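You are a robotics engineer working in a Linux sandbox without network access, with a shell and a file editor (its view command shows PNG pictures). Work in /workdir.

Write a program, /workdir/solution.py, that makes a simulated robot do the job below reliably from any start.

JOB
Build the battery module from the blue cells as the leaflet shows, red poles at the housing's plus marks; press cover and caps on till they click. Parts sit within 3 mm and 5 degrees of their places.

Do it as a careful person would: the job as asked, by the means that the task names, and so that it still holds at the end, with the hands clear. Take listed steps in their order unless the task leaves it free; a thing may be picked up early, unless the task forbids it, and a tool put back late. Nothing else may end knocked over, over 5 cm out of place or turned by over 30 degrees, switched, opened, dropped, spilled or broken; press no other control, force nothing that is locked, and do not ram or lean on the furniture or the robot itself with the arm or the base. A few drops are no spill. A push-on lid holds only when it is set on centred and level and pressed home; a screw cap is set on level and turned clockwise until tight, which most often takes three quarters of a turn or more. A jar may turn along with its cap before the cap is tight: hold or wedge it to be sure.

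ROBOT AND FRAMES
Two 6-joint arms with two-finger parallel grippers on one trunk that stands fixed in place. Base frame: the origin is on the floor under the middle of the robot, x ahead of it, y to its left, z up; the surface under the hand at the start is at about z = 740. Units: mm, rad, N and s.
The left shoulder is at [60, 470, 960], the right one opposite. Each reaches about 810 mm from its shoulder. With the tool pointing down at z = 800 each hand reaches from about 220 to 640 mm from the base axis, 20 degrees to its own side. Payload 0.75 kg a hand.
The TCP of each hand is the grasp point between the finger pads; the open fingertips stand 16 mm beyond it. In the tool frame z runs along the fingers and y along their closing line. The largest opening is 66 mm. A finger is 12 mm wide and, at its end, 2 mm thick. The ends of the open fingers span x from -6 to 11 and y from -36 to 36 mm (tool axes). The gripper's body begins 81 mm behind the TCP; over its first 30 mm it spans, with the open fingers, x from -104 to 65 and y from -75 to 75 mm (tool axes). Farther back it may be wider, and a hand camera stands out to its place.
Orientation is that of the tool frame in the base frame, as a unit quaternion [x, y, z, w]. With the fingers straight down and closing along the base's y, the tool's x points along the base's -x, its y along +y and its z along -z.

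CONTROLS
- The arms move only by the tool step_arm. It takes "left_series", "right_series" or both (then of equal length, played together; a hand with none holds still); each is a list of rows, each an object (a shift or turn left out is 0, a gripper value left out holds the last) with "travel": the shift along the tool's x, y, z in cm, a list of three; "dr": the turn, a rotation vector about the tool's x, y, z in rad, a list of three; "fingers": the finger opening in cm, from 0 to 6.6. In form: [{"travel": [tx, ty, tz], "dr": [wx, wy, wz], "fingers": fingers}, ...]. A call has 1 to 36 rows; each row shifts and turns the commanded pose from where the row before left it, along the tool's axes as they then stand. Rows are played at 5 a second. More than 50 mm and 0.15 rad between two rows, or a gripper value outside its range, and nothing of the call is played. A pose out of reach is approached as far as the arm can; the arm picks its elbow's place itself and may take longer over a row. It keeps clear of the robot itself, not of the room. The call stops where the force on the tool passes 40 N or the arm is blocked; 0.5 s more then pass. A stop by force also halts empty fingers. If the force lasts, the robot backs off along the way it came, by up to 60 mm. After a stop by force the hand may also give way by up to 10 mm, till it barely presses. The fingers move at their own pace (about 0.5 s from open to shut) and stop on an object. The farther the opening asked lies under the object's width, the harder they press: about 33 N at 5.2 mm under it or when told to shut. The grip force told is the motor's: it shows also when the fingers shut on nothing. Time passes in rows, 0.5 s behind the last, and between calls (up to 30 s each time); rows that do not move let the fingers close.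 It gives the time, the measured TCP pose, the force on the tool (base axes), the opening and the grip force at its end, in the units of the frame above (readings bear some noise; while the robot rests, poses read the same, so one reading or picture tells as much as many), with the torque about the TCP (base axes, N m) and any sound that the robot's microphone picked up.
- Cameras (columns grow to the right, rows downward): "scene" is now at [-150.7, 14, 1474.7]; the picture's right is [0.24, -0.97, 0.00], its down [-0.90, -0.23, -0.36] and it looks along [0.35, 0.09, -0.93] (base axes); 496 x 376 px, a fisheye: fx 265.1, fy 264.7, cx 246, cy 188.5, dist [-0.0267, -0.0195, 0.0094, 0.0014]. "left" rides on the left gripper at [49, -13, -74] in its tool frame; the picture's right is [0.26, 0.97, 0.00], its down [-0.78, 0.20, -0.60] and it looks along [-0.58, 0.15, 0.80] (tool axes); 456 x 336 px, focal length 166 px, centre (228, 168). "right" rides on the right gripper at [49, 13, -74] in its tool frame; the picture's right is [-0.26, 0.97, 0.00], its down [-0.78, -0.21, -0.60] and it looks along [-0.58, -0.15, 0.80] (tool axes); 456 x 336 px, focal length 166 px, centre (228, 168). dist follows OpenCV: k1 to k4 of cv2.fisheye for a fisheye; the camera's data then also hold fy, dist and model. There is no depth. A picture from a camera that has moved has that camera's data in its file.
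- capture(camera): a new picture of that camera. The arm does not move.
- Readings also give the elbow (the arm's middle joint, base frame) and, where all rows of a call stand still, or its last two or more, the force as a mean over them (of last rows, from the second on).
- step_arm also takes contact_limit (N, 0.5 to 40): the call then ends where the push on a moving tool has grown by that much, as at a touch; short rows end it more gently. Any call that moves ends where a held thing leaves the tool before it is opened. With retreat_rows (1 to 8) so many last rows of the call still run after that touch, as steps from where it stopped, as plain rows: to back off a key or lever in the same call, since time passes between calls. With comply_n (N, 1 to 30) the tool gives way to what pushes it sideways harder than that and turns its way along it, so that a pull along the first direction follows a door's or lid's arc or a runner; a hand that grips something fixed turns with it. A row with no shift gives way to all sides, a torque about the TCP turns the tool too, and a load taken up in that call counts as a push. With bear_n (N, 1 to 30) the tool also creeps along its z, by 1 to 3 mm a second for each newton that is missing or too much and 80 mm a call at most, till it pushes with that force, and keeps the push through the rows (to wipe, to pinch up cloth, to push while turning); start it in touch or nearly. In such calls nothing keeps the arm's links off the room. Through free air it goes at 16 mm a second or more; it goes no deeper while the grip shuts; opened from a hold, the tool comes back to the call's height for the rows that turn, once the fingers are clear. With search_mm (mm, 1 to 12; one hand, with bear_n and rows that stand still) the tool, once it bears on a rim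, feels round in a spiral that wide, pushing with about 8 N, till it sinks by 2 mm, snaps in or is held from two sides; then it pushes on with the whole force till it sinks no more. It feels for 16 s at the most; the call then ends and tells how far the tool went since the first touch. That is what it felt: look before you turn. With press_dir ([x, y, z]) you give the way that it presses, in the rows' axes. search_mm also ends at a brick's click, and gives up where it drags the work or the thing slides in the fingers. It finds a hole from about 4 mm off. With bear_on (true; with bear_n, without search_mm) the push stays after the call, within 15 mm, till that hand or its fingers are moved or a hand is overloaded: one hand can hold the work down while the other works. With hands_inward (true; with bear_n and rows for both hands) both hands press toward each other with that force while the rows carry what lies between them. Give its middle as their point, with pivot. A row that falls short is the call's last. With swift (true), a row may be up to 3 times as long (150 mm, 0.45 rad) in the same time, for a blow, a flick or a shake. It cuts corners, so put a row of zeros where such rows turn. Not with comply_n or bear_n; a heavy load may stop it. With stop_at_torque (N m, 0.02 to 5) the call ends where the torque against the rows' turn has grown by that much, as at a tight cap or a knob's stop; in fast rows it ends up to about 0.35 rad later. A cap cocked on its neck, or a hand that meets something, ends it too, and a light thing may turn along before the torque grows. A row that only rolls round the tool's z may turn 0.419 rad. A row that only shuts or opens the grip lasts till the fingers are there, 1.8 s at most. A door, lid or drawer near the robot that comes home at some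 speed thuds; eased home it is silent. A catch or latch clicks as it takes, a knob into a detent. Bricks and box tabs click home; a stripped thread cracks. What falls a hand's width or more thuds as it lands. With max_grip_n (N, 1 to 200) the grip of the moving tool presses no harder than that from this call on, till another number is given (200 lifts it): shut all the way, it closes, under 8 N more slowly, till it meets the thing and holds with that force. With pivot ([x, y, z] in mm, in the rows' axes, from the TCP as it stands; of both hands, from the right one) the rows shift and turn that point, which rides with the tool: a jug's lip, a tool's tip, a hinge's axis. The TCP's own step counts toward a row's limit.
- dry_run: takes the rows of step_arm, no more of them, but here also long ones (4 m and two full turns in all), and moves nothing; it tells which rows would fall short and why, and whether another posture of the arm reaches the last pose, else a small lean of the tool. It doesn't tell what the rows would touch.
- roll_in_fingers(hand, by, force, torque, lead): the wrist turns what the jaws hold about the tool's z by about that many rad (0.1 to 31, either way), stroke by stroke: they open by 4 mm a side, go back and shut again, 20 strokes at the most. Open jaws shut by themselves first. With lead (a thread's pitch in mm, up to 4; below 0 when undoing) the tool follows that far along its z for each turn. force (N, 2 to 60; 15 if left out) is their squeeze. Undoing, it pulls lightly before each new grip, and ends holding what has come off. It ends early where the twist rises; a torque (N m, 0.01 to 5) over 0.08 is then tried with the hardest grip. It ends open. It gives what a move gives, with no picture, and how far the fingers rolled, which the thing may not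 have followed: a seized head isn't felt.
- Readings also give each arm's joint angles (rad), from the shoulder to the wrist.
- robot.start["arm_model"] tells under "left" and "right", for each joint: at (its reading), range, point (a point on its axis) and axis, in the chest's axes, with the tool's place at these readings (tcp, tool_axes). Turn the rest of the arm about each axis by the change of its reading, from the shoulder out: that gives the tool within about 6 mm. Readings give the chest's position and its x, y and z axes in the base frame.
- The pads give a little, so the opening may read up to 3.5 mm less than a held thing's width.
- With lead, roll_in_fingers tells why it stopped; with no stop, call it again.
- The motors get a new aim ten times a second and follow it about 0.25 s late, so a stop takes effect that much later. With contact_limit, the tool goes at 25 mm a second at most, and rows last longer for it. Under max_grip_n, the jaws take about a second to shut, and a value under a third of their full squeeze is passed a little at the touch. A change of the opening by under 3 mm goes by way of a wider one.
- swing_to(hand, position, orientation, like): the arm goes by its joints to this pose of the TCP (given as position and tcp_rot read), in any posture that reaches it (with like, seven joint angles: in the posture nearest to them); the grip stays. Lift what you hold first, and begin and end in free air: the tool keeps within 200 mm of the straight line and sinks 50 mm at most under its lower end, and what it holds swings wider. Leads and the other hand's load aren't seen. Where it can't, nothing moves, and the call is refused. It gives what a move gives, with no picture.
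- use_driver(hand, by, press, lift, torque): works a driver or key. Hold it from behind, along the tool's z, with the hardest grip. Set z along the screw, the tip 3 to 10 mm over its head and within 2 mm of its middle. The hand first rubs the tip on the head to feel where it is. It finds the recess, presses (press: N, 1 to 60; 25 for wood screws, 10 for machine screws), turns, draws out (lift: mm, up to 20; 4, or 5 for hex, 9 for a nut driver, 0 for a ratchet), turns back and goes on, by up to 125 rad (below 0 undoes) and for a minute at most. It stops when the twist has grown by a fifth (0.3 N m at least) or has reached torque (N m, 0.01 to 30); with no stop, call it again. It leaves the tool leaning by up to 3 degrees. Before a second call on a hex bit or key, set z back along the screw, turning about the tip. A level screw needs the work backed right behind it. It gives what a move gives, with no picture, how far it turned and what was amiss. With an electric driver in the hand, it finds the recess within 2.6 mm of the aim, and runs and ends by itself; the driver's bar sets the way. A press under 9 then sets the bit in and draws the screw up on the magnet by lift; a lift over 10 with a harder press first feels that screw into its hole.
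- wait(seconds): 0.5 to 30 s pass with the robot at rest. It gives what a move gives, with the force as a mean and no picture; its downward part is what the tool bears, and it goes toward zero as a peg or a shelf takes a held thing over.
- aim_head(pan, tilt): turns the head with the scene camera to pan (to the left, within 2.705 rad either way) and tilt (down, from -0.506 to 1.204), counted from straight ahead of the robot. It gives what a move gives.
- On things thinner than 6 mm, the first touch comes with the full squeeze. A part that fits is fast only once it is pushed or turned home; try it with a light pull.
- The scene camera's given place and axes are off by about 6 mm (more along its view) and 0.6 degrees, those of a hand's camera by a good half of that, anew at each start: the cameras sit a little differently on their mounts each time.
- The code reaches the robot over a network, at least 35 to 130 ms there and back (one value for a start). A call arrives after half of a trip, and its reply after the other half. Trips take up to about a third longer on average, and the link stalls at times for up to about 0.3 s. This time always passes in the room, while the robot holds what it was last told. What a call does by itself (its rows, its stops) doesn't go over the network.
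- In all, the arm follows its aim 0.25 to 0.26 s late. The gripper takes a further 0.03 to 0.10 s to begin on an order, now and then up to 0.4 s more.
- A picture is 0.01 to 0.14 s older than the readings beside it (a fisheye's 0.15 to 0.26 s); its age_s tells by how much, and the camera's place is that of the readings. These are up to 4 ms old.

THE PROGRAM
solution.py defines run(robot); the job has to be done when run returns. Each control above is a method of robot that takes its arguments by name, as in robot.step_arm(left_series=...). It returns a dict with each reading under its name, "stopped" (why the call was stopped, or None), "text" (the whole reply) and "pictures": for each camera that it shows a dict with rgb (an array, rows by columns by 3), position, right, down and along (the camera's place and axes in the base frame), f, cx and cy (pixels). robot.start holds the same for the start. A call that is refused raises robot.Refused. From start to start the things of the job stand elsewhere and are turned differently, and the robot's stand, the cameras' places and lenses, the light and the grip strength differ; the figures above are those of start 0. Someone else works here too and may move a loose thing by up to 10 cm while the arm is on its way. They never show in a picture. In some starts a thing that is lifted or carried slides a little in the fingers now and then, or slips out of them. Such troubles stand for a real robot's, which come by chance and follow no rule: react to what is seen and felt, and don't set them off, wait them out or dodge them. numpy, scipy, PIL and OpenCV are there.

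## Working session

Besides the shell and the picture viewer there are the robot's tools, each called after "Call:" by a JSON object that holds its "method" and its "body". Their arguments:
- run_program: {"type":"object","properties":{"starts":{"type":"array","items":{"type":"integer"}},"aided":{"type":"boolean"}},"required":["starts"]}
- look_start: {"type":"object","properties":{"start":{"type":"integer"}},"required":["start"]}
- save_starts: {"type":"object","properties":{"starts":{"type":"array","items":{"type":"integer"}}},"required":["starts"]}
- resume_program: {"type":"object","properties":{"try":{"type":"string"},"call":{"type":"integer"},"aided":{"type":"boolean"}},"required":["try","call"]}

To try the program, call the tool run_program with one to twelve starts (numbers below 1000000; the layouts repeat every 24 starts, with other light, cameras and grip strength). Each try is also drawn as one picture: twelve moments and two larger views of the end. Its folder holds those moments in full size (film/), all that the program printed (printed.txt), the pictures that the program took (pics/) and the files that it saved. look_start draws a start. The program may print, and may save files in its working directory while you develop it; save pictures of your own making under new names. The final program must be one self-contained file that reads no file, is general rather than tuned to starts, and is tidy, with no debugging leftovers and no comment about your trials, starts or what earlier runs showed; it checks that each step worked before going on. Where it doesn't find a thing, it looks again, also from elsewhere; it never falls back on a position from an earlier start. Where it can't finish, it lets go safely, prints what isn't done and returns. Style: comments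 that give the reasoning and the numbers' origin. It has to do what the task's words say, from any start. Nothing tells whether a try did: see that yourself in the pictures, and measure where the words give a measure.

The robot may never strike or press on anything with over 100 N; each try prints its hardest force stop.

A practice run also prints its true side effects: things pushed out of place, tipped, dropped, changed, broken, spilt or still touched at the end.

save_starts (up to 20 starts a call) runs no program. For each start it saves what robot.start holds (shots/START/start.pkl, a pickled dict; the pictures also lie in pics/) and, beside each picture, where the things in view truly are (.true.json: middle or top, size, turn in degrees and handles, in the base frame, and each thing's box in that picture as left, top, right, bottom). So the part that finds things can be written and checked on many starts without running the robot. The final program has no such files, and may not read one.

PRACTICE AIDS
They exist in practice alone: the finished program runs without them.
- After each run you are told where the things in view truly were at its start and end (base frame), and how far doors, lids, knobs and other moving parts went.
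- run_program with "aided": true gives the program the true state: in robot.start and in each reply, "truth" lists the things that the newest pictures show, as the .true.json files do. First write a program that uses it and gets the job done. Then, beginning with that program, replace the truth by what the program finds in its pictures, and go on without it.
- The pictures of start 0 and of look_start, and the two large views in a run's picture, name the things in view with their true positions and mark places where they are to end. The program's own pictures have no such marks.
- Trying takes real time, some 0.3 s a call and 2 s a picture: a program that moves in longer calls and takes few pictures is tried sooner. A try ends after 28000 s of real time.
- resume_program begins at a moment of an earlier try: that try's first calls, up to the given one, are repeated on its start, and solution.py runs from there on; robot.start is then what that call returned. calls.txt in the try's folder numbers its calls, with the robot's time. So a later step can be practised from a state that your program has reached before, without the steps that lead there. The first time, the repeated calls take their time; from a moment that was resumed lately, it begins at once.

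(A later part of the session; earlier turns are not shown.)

Call:
{"method": "run_program", "body": {"starts": [48,49,50,51,52,53,54,55,56,57,58,59], "aided": true}}

```text
start 48: the program ran to its end; ended at 105 s after 46 calls; force stops 0; side effects: none; picture: runs/010_start48/film.png
truly, at the start (base frame, mm): blue cell middle [395.0, 269.0, 794.0], turned -140.0 degrees; blue cell middle [400.0, 365.0, 797.0], turned 28.0 degrees; blue cell middle [345.0, 490.0, 797.0], turned 90.0 degrees; blue cell middle [529.0, 227.0, 791.0], turned -114.0 degrees; blue cell middle [485.0, 405.0, 797.0], turned 90.0 degrees; blue cell middle [637.0, 462.0, 791.0], turned -175.0 degrees; busbar carrier middle [474.0, -289.0, 760.0], turned -9.0 degrees; copper strap middle [419.0, -342.0, 745.0], turned -74.0 degrees; copper strap middle [450.0, -103.0, 745.0], turned -71.0 degrees; copper strap middle [295.0, 60.0, 745.0], turned 172.0 degrees; copper strap middle [291.0, 20.0, 745.0], turned 158.0 degrees; copper strap middle [320.0, 233.0, 745.0], turned -69.0 degrees; silver strap middle [347.0, -30.0, 745.0], turned -95.0 degrees; silver strap middle [580.0, 55.0, 745.0], turned 95.0 degrees; busbar cover middle [274.0, -326.0, 748.0], turned 98.0 degrees; red pole cap middle [524.0, 114.0, 750.0], turned 73.0 degrees
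truly, at the end (base frame, mm): blue cell middle [395.0, 269.0, 794.0], turned -140.0 degrees; blue cell middle [400.0, 365.0, 797.0], turned 28.0 degrees; blue cell middle [345.0, 490.0, 797.0], turned 90.0 degrees; blue cell middle [529.0, 227.0, 791.0], turned -114.0 degrees; blue cell middle [485.0, 405.0, 797.0], turned 90.0 degrees; blue cell middle [637.0, 462.0, 791.0], turned -175.0 degrees; busbar carrier middle [474.0, -289.0, 760.0], turned -9.0 degrees; copper strap middle [419.0, -342.0, 745.0], turned -74.0 degrees; copper strap middle [295.0, 60.0, 745.0], turned 172.0 degrees; copper strap middle [291.0, 20.0, 745.0], turned 158.0 degrees; copper strap middle [320.0, 233.0, 745.0], turned -69.0 degrees; silver strap middle [580.0, 55.0, 745.0], turned 95.0 degrees; busbar cover middle [274.0, -326.0, 748.0], turned 98.0 degrees; red pole cap middle [524.0, 114.0, 750.0], turned 73.0 degrees; black pole cap middle [399.0, -89.0, 750.0], turned 105.0 degrees; mica strip middle [290.0, 815.0, 751.0], turned -89.0 degrees

start 49: the program ran to its end; ended at 103 s after 46 calls; force stops 0; side effects: none; picture: runs/010_start49/film.png
truly, at the start (base frame, mm): blue cell middle [454.0, 276.0, 797.0], turned -160.0 degrees; blue cell middle [397.0, 396.0, 797.0], turned -86.0 degrees; blue cell middle [432.0, 531.0, 753.0], turned -78.0 degrees; blue cell middle [648.0, 301.0, 791.0], turned -141.0 degrees; blue cell middle [535.0, 355.0, 797.0], turned 90.0 degrees; blue cell middle [653.0, 405.0, 791.0], turned -125.0 degrees; busbar carrier middle [577.0, -250.0, 761.0], turned -90.0 degrees; copper strap middle [318.0, -85.0, 745.0], turned 5.0 degrees; copper strap middle [598.0, -68.0, 745.0], turned -116.0 degrees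; copper strap middle [397.0, -357.0, 745.0], turned -14.0 degrees; copper strap middle [570.0, 88.0, 745.0], turned -127.0 degrees; copper strap middle [360.0, -120.0, 745.0], turned -5.0 degrees; silver strap middle [337.0, 156.0, 745.0], turned 91.0 degrees; busbar cover middle [438.0, -245.0, 748.0], turned -170.0 degrees; black pole cap middle [331.0, -13.0, 750.0], turned 115.0 degrees; module housing middle [485.0, 50.0, 793.0], turned -90.0 degrees
truly, at the end (base frame, mm): blue cell middle [454.0, 276.0, 797.0], turned -160.0 degrees; blue cell middle [397.0, 396.0, 797.0], turned -86.0 degrees; blue cell middle [432.0, 531.0, 753.0], turned -78.0 degrees; blue cell middle [648.0, 301.0, 791.0], turned -141.0 degrees; blue cell middle [535.0, 355.0, 797.0], turned 90.0 degrees; blue cell middle [653.0, 405.0, 791.0], turned -125.0 degrees; busbar carrier middle [577.0, -250.0, 761.0], turned -90.0 degrees; copper strap middle [598.0, -68.0, 745.0], turned -116.0 degrees; copper strap middle [397.0, -357.0, 745.0], turned -14.0 degrees; silver strap middle [337.0, 156.0, 745.0], turned 91.0 degrees; silver strap middle [607.0, 203.0, 745.0], turned 67.0 degrees; busbar cover middle [438.0, -245.0, 748.0], turned -170.0 degrees; red pole cap middle [301.0, 295.0, 750.0], turned 83.0 degrees; mica strip middle [340.0, 765.0, 751.0], turned -89.0 degrees; mica strip middle [425.0, 765.0, 751.0], turned -90.0 degrees

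start 50: the program ran to its end; ended at 106 s after 46 calls; force stops 0; side effects: none; picture: runs/010_start50/film.png
truly, at the start (base frame, mm): blue cell middle [395.0, 170.0, 797.0], turned -90.0 degrees; blue cell middle [395.0, 255.0, 797.0], turned -90.0 degrees; blue cell middle [410.0, 433.0, 753.0], turned 72.0 degrees; blue cell middle [637.0, 221.0, 791.0], turned 44.0 degrees; blue cell middle [535.0, 255.0, 797.0], turned 90.0 degrees; blue cell middle [642.0, 327.0, 753.0], turned 16.0 degrees; busbar carrier middle [346.0, -142.0, 751.0], turned -92.0 degrees; copper strap middle [345.0, -441.0, 745.0], turned 105.0 degrees; copper strap middle [555.0, -190.0, 745.0], turned 67.0 degrees; copper strap middle [634.0, -376.0, 745.0], turned 76.0 degrees; copper strap middle [387.0, -165.0, 745.0], turned -170.0 degrees; copper strap middle [339.0, -12.0, 745.0], turned 49.0 degrees; silver strap middle [480.0, -206.0, 745.0], turned -159.0 degrees; silver strap middle [391.0, -103.0, 745.0], turned -67.0 degrees; busbar cover middle [490.0, -377.0, 748.0], turned -79.0 degrees; red pole cap middle [276.0, -231.0, 750.0], turned -84.0 degrees
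truly, at the end (base frame, mm): blue cell middle [395.0, 170.0, 797.0], turned -90.0 degrees; blue cell middle [395.0, 255.0, 797.0], turned -90.0 degrees; blue cell middle [410.0, 433.0, 753.0], turned 72.0 degrees; blue cell middle [637.0, 221.0, 791.0], turned 44.0 degrees; blue cell middle [535.0, 255.0, 797.0], turned 90.0 degrees; blue cell middle [642.0, 327.0, 753.0], turned 16.0 degrees; busbar carrier middle [346.0, -142.0, 751.0], turned -92.0 degrees; copper strap middle [345.0, -441.0, 745.0], turned 105.0 degrees; copper strap middle [555.0, -190.0, 745.0], turned 67.0 degrees; copper strap middle [387.0, -165.0, 745.0], turned -170.0 degrees; silver strap middle [480.0, -206.0, 745.0], turned -159.0 degrees; silver strap middle [391.0, -103.0, 745.0], turned -67.0 degrees; busbar cover middle [490.0, -377.0, 748.0], turned -79.0 degrees; black pole cap middle [596.0, -208.0, 750.0], turned -33.0 degrees; mica strip middle [340.0, 665.0, 751.0], turned -89.0 degrees; mica strip middle [425.0, 665.0, 751.0], turned -90.0 degrees

start 51: the program ran to its end; ended at 103 s after 46 calls; force stops 0; side effects: none; picture: runs/010_start51/film.png
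truly, at the start (base frame, mm): blue cell middle [352.0, 292.0, 791.0], turned 132.0 degrees; blue cell middle [395.0, 455.0, 797.0], turned -90.0 degrees; blue cell middle [322.0, 602.0, 791.0], turned -141.0 degrees; blue cell middle [602.0, 336.0, 791.0], turned -34.0 degrees; blue cell middle [477.0, 423.0, 797.0], turned -63.0 degrees; blue cell middle [653.0, 535.0, 791.0], turned 112.0 degrees; busbar carrier middle [581.0, -122.0, 761.0], turned 83.0 degrees; copper strap middle [616.0, 152.0, 745.0], turned 92.0 degrees; copper strap middle [328.0, 35.0, 745.0], turned 33.0 degrees; copper strap middle [465.0, -300.0, 745.0], turned 136.0 degrees; copper strap middle [339.0, -144.0, 745.0], turned -62.0 degrees; copper strap middle [544.0, -116.0, 745.0], turned -81.0 degrees; silver strap middle [358.0, -79.0, 745.0], turned -50.0 degrees; busbar cover middle [464.0, -119.0, 748.0], turned -83.0 degrees; black pole cap middle [607.0, 250.0, 750.0], turned 33.0 degrees; module housing middle [485.0, 150.0, 793.0], turned -90.0 degrees
truly, at the end (base frame, mm): blue cell middle [352.0, 292.0, 791.0], turned 132.0 degrees; blue cell middle [395.0, 455.0, 797.0], turned -90.0 degrees; blue cell middle [322.0, 602.0, 791.0], turned -141.0 degrees; blue cell middle [602.0, 336.0, 791.0], turned -34.0 degrees; blue cell middle [477.0, 423.0, 797.0], turned -63.0 degrees; blue cell middle [653.0, 535.0, 791.0], turned 112.0 degrees; busbar carrier middle [581.0, -122.0, 761.0], turned 83.0 degrees; copper strap middle [616.0, 152.0, 745.0], turned 92.0 degrees; copper strap middle [465.0, -300.0, 745.0], turned 136.0 degrees; copper strap middle [544.0, -116.0, 745.0], turned -81.0 degrees; silver strap middle [358.0, -79.0, 745.0], turned -50.0 degrees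; silver strap middle [583.0, 78.0, 745.0], turned -112.0 degrees; busbar cover middle [464.0, -119.0, 748.0], turned -83.0 degrees; red pole cap middle [566.0, 271.0, 750.0], turned -91.0 degrees; black pole cap middle [607.0, 250.0, 750.0], turned 33.0 degrees

start 52: the program ran to its end; ended at 105 s after 46 calls; force stops 0; side effects: none; picture: runs/010_start52/film.png
truly, at the start (base frame, mm): blue cell middle [345.0, 220.0, 797.0], turned -90.0 degrees; blue cell middle [360.0, 270.0, 797.0], turned -99.0 degrees; blue cell middle [407.0, 456.0, 791.0], turned 139.0 degrees; blue cell middle [485.0, 220.0, 797.0], turned -90.0 degrees; blue cell middle [586.0, 285.0, 791.0], turned 51.0 degrees; blue cell middle [581.0, 416.0, 791.0], turned -33.0 degrees; busbar carrier middle [411.0, -397.0, 756.0], turned 178.0 degrees; copper strap middle [252.0, -353.0, 745.0], turned 70.0 degrees; copper strap middle [303.0, -153.0, 745.0], turned 42.0 degrees; copper strap middle [308.0, -248.0, 745.0], turned 111.0 degrees; copper strap middle [332.0, -79.0, 745.0], turned -141.0 degrees; copper strap middle [264.0, -54.0, 745.0], turned -78.0 degrees; silver strap middle [318.0, 123.0, 745.0], turned 149.0 degrees; silver strap middle [324.0, 17.0, 745.0], turned -16.0 degrees; busbar cover middle [395.0, -254.0, 748.0], turned 88.0 degrees; red pole cap middle [557.0, -112.0, 750.0], turned 30.0 degrees
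truly, at the end (base frame, mm): blue cell middle [345.0, 220.0, 797.0], turned -90.0 degrees; blue cell middle [360.0, 270.0, 797.0], turned -99.0 degrees; blue cell middle [407.0, 456.0, 791.0], turned 139.0 degrees; blue cell middle [485.0, 220.0, 797.0], turned -90.0 degrees; blue cell middle [586.0, 285.0, 791.0], turned 51.0 degrees; blue cell middle [581.0, 416.0, 791.0], turned -33.0 degrees; busbar carrier middle [411.0, -397.0, 756.0], turned 178.0 degrees; copper strap middle [252.0, -353.0, 745.0], turned 70.0 degrees; copper strap middle [264.0, -54.0, 745.0], turned -78.0 degrees; silver strap middle [318.0, 123.0, 745.0], turned 149.0 degrees; busbar cover middle [395.0, -254.0, 748.0], turned 88.0 degrees; red pole cap middle [557.0, -112.0, 750.0], turned 30.0 degrees; mica strip middle [290.0, 715.0, 751.0], turned -89.0 degrees; mica strip middle [375.0, 715.0, 751.0], turned -90.0 degrees; mica strip middle [460.0, 715.0, 751.0], turned -89.0 degrees

start 53: the program ran to its end; ended at 103 s after 46 calls; force stops 0; side effects: none; picture: runs/010_start53/film.png
truly, at the start (base frame, mm): blue cell middle [341.0, 2.0, 791.0], turned 98.0 degrees; blue cell middle [395.0, 255.0, 797.0], turned -90.0 degrees; blue cell middle [483.0, 214.0, 797.0], turned -59.0 degrees; blue cell middle [648.0, 164.0, 791.0], turned 112.0 degrees; blue cell middle [573.0, 292.0, 797.0], turned -153.0 degrees; blue cell middle [555.0, 426.0, 753.0], turned -136.0 degrees; busbar carrier middle [577.0, -350.0, 761.0], turned -90.0 degrees; copper strap middle [499.0, -506.0, 745.0], turned 156.0 degrees; copper strap middle [457.0, -285.0, 745.0], turned -97.0 degrees; copper strap middle [379.0, -208.0, 745.0], turned 70.0 degrees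; copper strap middle [311.0, -75.0, 745.0], turned 119.0 degrees; copper strap middle [368.0, -462.0, 745.0], turned 52.0 degrees; silver strap middle [397.0, -34.0, 745.0], turned 82.0 degrees; silver strap middle [381.0, -119.0, 745.0], turned 64.0 degrees; busbar cover middle [313.0, -286.0, 748.0], turned -91.0 degrees; black pole cap middle [293.0, 182.0, 750.0], turned 128.0 degrees
truly, at the end (base frame, mm): blue cell middle [341.0, 2.0, 791.0], turned 98.0 degrees; blue cell middle [395.0, 255.0, 797.0], turned -90.0 degrees; blue cell middle [483.0, 214.0, 797.0], turned -59.0 degrees; blue cell middle [648.0, 164.0, 791.0], turned 112.0 degrees; blue cell middle [573.0, 292.0, 797.0], turned -153.0 degrees; blue cell middle [555.0, 426.0, 753.0], turned -136.0 degrees; busbar carrier middle [577.0, -350.0, 761.0], turned -90.0 degrees; copper strap middle [457.0, -285.0, 745.0], turned -97.0 degrees; copper strap middle [379.0, -208.0, 745.0], turned 70.0 degrees; copper strap middle [368.0, -462.0, 745.0], turned 52.0 degrees; silver strap middle [397.0, -34.0, 745.0], turned 82.0 degrees; silver strap middle [381.0, -119.0, 745.0], turned 64.0 degrees; busbar cover middle [313.0, -286.0, 748.0], turned -91.0 degrees; red pole cap middle [609.0, -52.0, 750.0], turned -88.0 degrees; black pole cap middle [293.0, 182.0, 750.0], turned 128.0 degrees; mica strip middle [340.0, 665.0, 751.0], turned -89.0 degrees

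start 54: the program ran to its end; ended at 105 s after 46 calls; force stops 0; side effects: none; picture: runs/010_start54/film.png
truly, at the start (base frame, mm): blue cell middle [331.0, 211.0, 791.0], turned 58.0 degrees; blue cell middle [283.0, 392.0, 753.0], turned 20.0 degrees; blue cell middle [536.0, 527.0, 791.0], turned -100.0 degrees; blue cell middle [502.0, 214.0, 797.0], turned -143.0 degrees; blue cell middle [459.0, 289.0, 797.0], turned -92.0 degrees; blue cell middle [613.0, 419.0, 791.0], turned -80.0 degrees; busbar carrier middle [595.0, -54.0, 756.0], turned 95.0 degrees; copper strap middle [409.0, -269.0, 745.0], turned -155.0 degrees; copper strap middle [414.0, -195.0, 745.0], turned -105.0 degrees; copper strap middle [371.0, 19.0, 745.0], turned 53.0 degrees; copper strap middle [340.0, -226.0, 745.0], turned -49.0 degrees; silver strap middle [310.0, 72.0, 745.0], turned -102.0 degrees; silver strap middle [376.0, -92.0, 745.0], turned -15.0 degrees; busbar cover middle [502.0, -211.0, 748.0], turned 92.0 degrees; black pole cap middle [382.0, -37.0, 750.0], turned -92.0 degrees; module housing middle [485.0, 50.0, 793.0], turned -90.0 degrees
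truly, at the end (base frame, mm): blue cell middle [331.0, 211.0, 791.0], turned 58.0 degrees; blue cell middle [283.0, 392.0, 753.0], turned 20.0 degrees; blue cell middle [536.0, 527.0, 791.0], turned -100.0 degrees; blue cell middle [502.0, 214.0, 797.0], turned -143.0 degrees; blue cell middle [459.0, 289.0, 797.0], turned -92.0 degrees; blue cell middle [613.0, 419.0, 791.0], turned -80.0 degrees; busbar carrier middle [595.0, -54.0, 756.0], turned 95.0 degrees; copper strap middle [409.0, -269.0, 745.0], turned -155.0 degrees; copper strap middle [517.0, -386.0, 745.0], turned 70.0 degrees; copper strap middle [414.0, -195.0, 745.0], turned -105.0 degrees; silver strap middle [310.0, 72.0, 745.0], turned -102.0 degrees; silver strap middle [376.0, -92.0, 745.0], turned -15.0 degrees; busbar cover middle [502.0, -211.0, 748.0], turned 92.0 degrees; black pole cap middle [382.0, -37.0, 750.0], turned -92.0 degrees; mica strip middle [340.0, 765.0, 751.0], turned -89.0 degrees; mica strip middle [425.0, 765.0, 751.0], turned -90.0 degrees

start 55: the program ran to its end; ended at 105 s after 46 calls; force stops 0; side effects: none; picture: runs/010_start55/film.png
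truly, at the start (base frame, mm): blue cell middle [245.0, 228.0, 753.0], turned -85.0 degrees; blue cell middle [395.0, 267.0, 797.0], turned -45.0 degrees; blue cell middle [375.0, 470.0, 791.0], turned 74.0 degrees; blue cell middle [592.0, 161.0, 753.0], turned 170.0 degrees; blue cell middle [639.0, 227.0, 791.0], turned -3.0 degrees; blue cell middle [589.0, 341.0, 791.0], turned 98.0 degrees; busbar carrier middle [554.0, -83.0, 749.0], turned 89.0 degrees; copper strap middle [298.0, -265.0, 745.0], turned -73.0 degrees; copper strap middle [602.0, -336.0, 745.0], turned 129.0 degrees; copper strap middle [292.0, -382.0, 745.0], turned 39.0 degrees; copper strap middle [479.0, -255.0, 745.0], turned 78.0 degrees; copper strap middle [282.0, -154.0, 745.0], turned 180.0 degrees; silver strap middle [525.0, 91.0, 745.0], turned -86.0 degrees; silver strap middle [447.0, -380.0, 745.0], turned -162.0 degrees; busbar cover middle [404.0, -247.0, 748.0], turned -76.0 degrees; red pole cap middle [341.0, 153.0, 750.0], turned 178.0 degrees
truly, at the end (base frame, mm): blue cell middle [245.0, 228.0, 753.0], turned -85.0 degrees; blue cell middle [395.0, 267.0, 797.0], turned -45.0 degrees; blue cell middle [375.0, 470.0, 791.0], turned 74.0 degrees; blue cell middle [592.0, 161.0, 753.0], turned 170.0 degrees; blue cell middle [639.0, 227.0, 791.0], turned -3.0 degrees; blue cell middle [589.0, 341.0, 791.0], turned 98.0 degrees; busbar carrier middle [554.0, -83.0, 749.0], turned 89.0 degrees; copper strap middle [298.0, -265.0, 745.0], turned -73.0 degrees; copper strap middle [292.0, -382.0, 745.0], turned 39.0 degrees; copper strap middle [479.0, -255.0, 745.0], turned 78.0 degrees; copper strap middle [282.0, -154.0, 745.0], turned 180.0 degrees; silver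 strap middle [525.0, 91.0, 745.0], turned -86.0 degrees; silver strap middle [447.0, -380.0, 745.0], turned -162.0 degrees; busbar cover middle [404.0, -247.0, 748.0], turned -76.0 degrees; black pole cap middle [268.0, -8.0, 750.0], turned 11.0 degrees; mica strip middle [290.0, 715.0, 751.0], turned -89.0 degrees

start 56: the program ran to its end; ended at 105 s after 46 calls; force stops 0; side effects: none; picture: runs/010_start56/film.png
truly, at the start (base frame, mm): blue cell middle [325.0, 216.0, 791.0], turned 25.0 degrees; blue cell middle [445.0, 396.0, 797.0], turned 66.0 degrees; blue cell middle [396.0, 532.0, 791.0], turned 118.0 degrees; blue cell middle [608.0, 154.0, 791.0], turned -89.0 degrees; blue cell middle [559.0, 391.0, 797.0], turned 72.0 degrees; blue cell middle [614.0, 459.0, 791.0], turned 21.0 degrees; busbar carrier middle [331.0, -33.0, 749.0], turned 89.0 degrees; copper strap middle [383.0, -207.0, 745.0], turned 1.0 degrees; copper strap middle [388.0, -23.0, 745.0], turned 59.0 degrees; copper strap middle [561.0, -231.0, 745.0], turned 167.0 degrees; copper strap middle [372.0, -279.0, 745.0], turned -62.0 degrees; silver strap middle [317.0, -196.0, 745.0], turned -166.0 degrees; silver strap middle [414.0, -386.0, 745.0], turned -43.0 degrees; busbar cover middle [467.0, -197.0, 748.0], turned -85.0 degrees; red pole cap middle [329.0, 112.0, 750.0], turned -124.0 degrees; black pole cap middle [629.0, 206.0, 750.0], turned -49.0 degrees
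truly, at the end (base frame, mm): blue cell middle [325.0, 216.0, 791.0], turned 25.0 degrees; blue cell middle [445.0, 396.0, 797.0], turned 66.0 degrees; blue cell middle [396.0, 532.0, 791.0], turned 118.0 degrees; blue cell middle [608.0, 154.0, 791.0], turned -89.0 degrees; blue cell middle [559.0, 391.0, 797.0], turned 72.0 degrees; blue cell middle [614.0, 459.0, 791.0], turned 21.0 degrees; busbar carrier middle [331.0, -33.0, 749.0], turned 89.0 degrees; copper strap middle [383.0, -207.0, 745.0], turned 1.0 degrees; copper strap middle [372.0, -279.0, 745.0], turned -62.0 degrees; copper strap middle [499.0, -346.0, 745.0], turned -137.0 degrees; silver strap middle [414.0, -386.0, 745.0], turned -43.0 degrees; busbar cover middle [467.0, -197.0, 748.0], turned -85.0 degrees; red pole cap middle [329.0, 112.0, 750.0], turned -124.0 degrees; black pole cap middle [629.0, 206.0, 750.0], turned -49.0 degrees; mica strip middle [340.0, 765.0, 751.0], turned -89.0 degrees; mica strip middle [425.0, 765.0, 751.0], turned -90.0 degrees

start 57: the program ran to its end; ended at 104 s after 46 calls; force stops 0; side effects: none; picture: runs/010_start57/film.png
truly, at the start (base frame, mm): blue cell middle [467.0, 276.0, 797.0], turned -175.0 degrees; blue cell middle [395.0, 255.0, 797.0], turned -90.0 degrees; blue cell middle [394.0, 438.0, 753.0], turned 94.0 degrees; blue cell middle [589.0, 60.0, 791.0], turned 47.0 degrees; blue cell middle [701.0, 251.0, 791.0], turned -167.0 degrees; blue cell middle [632.0, 342.0, 791.0], turned -79.0 degrees; busbar carrier middle [593.0, -257.0, 761.0], turned -84.0 degrees; copper strap middle [606.0, -15.0, 745.0], turned 105.0 degrees; copper strap middle [397.0, -122.0, 745.0], turned -119.0 degrees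; copper strap middle [551.0, -201.0, 745.0], turned 59.0 degrees; copper strap middle [333.0, 23.0, 745.0], turned 77.0 degrees; copper strap middle [325.0, -220.0, 745.0], turned 151.0 degrees; silver strap middle [307.0, -124.0, 745.0], turned 141.0 degrees; silver strap middle [336.0, -56.0, 745.0], turned 28.0 degrees; busbar cover middle [391.0, -387.0, 748.0], turned 85.0 degrees; red pole cap middle [299.0, 203.0, 750.0], turned 62.0 degrees
truly, at the end (base frame, mm): blue cell middle [467.0, 276.0, 797.0], turned -175.0 degrees; blue cell middle [395.0, 255.0, 797.0], turned -90.0 degrees; blue cell middle [394.0, 438.0, 753.0], turned 94.0 degrees; blue cell middle [589.0, 60.0, 791.0], turned 47.0 degrees; blue cell middle [701.0, 251.0, 791.0], turned -167.0 degrees; blue cell middle [632.0, 342.0, 791.0], turned -79.0 degrees; busbar carrier middle [593.0, -257.0, 761.0], turned -84.0 degrees; copper strap middle [606.0, -15.0, 745.0], turned 105.0 degrees; copper strap middle [333.0, 23.0, 745.0], turned 77.0 degrees; busbar cover middle [391.0, -387.0, 748.0], turned 85.0 degrees; red pole cap middle [299.0, 203.0, 750.0], turned 62.0 degrees; black pole cap middle [626.0, 195.0, 750.0], turned 79.0 degrees; mica strip middle [340.0, 665.0, 751.0], turned -89.0 degrees; mica strip middle [425.0, 665.0, 751.0], turned -90.0 degrees; end block middle [340.0, 840.0, 756.0], turned -90.0 degrees; mica strip middle [510.0, 665.0, 751.0], turned -89.0 degrees

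start 58: the program ran to its end; ended at 106 s after 46 calls; force stops 0; side effects: none; picture: runs/010_start58/film.png
truly, at the start (base frame, mm): blue cell middle [428.0, 253.0, 797.0], turned -84.0 degrees; blue cell middle [515.0, 298.0, 797.0], turned 110.0 degrees; blue cell middle [453.0, 501.0, 791.0], turned 156.0 degrees; blue cell middle [687.0, 192.0, 753.0], turned -171.0 degrees; blue cell middle [684.0, 297.0, 791.0], turned 176.0 degrees; blue cell middle [598.0, 479.0, 753.0], turned -79.0 degrees; busbar carrier middle [398.0, -275.0, 749.0], turned -162.0 degrees; copper strap middle [434.0, -450.0, 745.0], turned -41.0 degrees; copper strap middle [403.0, -74.0, 745.0], turned -88.0 degrees; copper strap middle [451.0, -96.0, 745.0], turned -73.0 degrees; copper strap middle [588.0, -248.0, 745.0], turned 22.0 degrees; copper strap middle [373.0, -408.0, 745.0], turned 88.0 degrees; silver strap middle [551.0, -187.0, 745.0], turned 85.0 degrees; silver strap middle [444.0, -325.0, 745.0], turned 95.0 degrees; busbar cover middle [663.0, -98.0, 748.0], turned 85.0 degrees; red pole cap middle [411.0, 24.0, 750.0], turned -144.0 degrees
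truly, at the end (base frame, mm): blue cell middle [428.0, 253.0, 797.0], turned -84.0 degrees; blue cell middle [515.0, 298.0, 797.0], turned 110.0 degrees; blue cell middle [453.0, 501.0, 791.0], turned 156.0 degrees; blue cell middle [687.0, 192.0, 753.0], turned -171.0 degrees; blue cell middle [684.0, 297.0, 791.0], turned 176.0 degrees; blue cell middle [598.0, 479.0, 753.0], turned -79.0 degrees; busbar carrier middle [398.0, -275.0, 749.0], turned -162.0 degrees; copper strap middle [434.0, -450.0, 745.0], turned -41.0 degrees; copper strap middle [588.0, -248.0, 745.0], turned 22.0 degrees; copper strap middle [373.0, -408.0, 745.0], turned 88.0 degrees; silver strap middle [551.0, -187.0, 745.0], turned 85.0 degrees; silver strap middle [444.0, -325.0, 745.0], turned 95.0 degrees; busbar cover middle [663.0, -98.0, 748.0], turned 85.0 degrees; black pole cap middle [452.0, 145.0, 750.0], turned -22.0 degrees; mica strip middle [390.0, 715.0, 751.0], turned -89.0 degrees; mica strip middle [475.0, 715.0, 751.0], turned -90.0 degrees

start 59: the program ran to its end; ended at 103 s after 46 calls; force stops 0; side effects: none; picture: runs/010_start59/film.png
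truly, at the start (base frame, mm): blue cell middle [321.0, 14.0, 791.0], turned 36.0 degrees; blue cell middle [470.0, 235.0, 797.0], turned -106.0 degrees; blue cell middle [395.0, 340.0, 797.0], turned 90.0 degrees; blue cell middle [678.0, 159.0, 791.0], turned 74.0 degrees; blue cell middle [638.0, 239.0, 791.0], turned 110.0 degrees; blue cell middle [631.0, 314.0, 791.0], turned 111.0 degrees; busbar carrier middle [577.0, -350.0, 761.0], turned -90.0 degrees; copper strap middle [572.0, 14.0, 745.0], turned -92.0 degrees; copper strap middle [395.0, -182.0, 745.0], turned 93.0 degrees; copper strap middle [322.0, -334.0, 745.0], turned 95.0 degrees; copper strap middle [457.0, -495.0, 745.0], turned 42.0 degrees; silver strap middle [489.0, -254.0, 745.0], turned 24.0 degrees; silver strap middle [341.0, -163.0, 745.0], turned 55.0 degrees; busbar cover middle [403.0, -305.0, 748.0], turned -89.0 degrees; red pole cap middle [300.0, 163.0, 750.0], turned -76.0 degrees; black pole cap middle [353.0, 102.0, 750.0], turned -113.0 degrees
truly, at the end (base frame, mm): blue cell middle [321.0, 14.0, 791.0], turned 36.0 degrees; blue cell middle [470.0, 235.0, 797.0], turned -106.0 degrees; blue cell middle [395.0, 340.0, 797.0], turned 90.0 degrees; blue cell middle [678.0, 159.0, 791.0], turned 74.0 degrees; blue cell middle [638.0, 239.0, 791.0], turned 110.0 degrees; blue cell middle [631.0, 314.0, 791.0], turned 111.0 degrees; busbar carrier middle [577.0, -350.0, 761.0], turned -90.0 degrees; copper strap middle [572.0, 14.0, 745.0], turned -92.0 degrees; copper strap middle [395.0, -182.0, 745.0], turned 93.0 degrees; copper strap middle [322.0, -334.0, 745.0], turned 95.0 degrees; copper strap middle [606.0, -122.0, 745.0], turned -180.0 degrees; silver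 strap middle [489.0, -254.0, 745.0], turned 24.0 degrees; busbar cover middle [403.0, -305.0, 748.0], turned -89.0 degrees; red pole cap middle [300.0, 163.0, 750.0], turned -76.0 degrees; mica strip middle [340.0, 665.0, 751.0], turned -89.0 degrees; mica strip middle [425.0, 665.0, 751.0], turned -90.0 degrees
```

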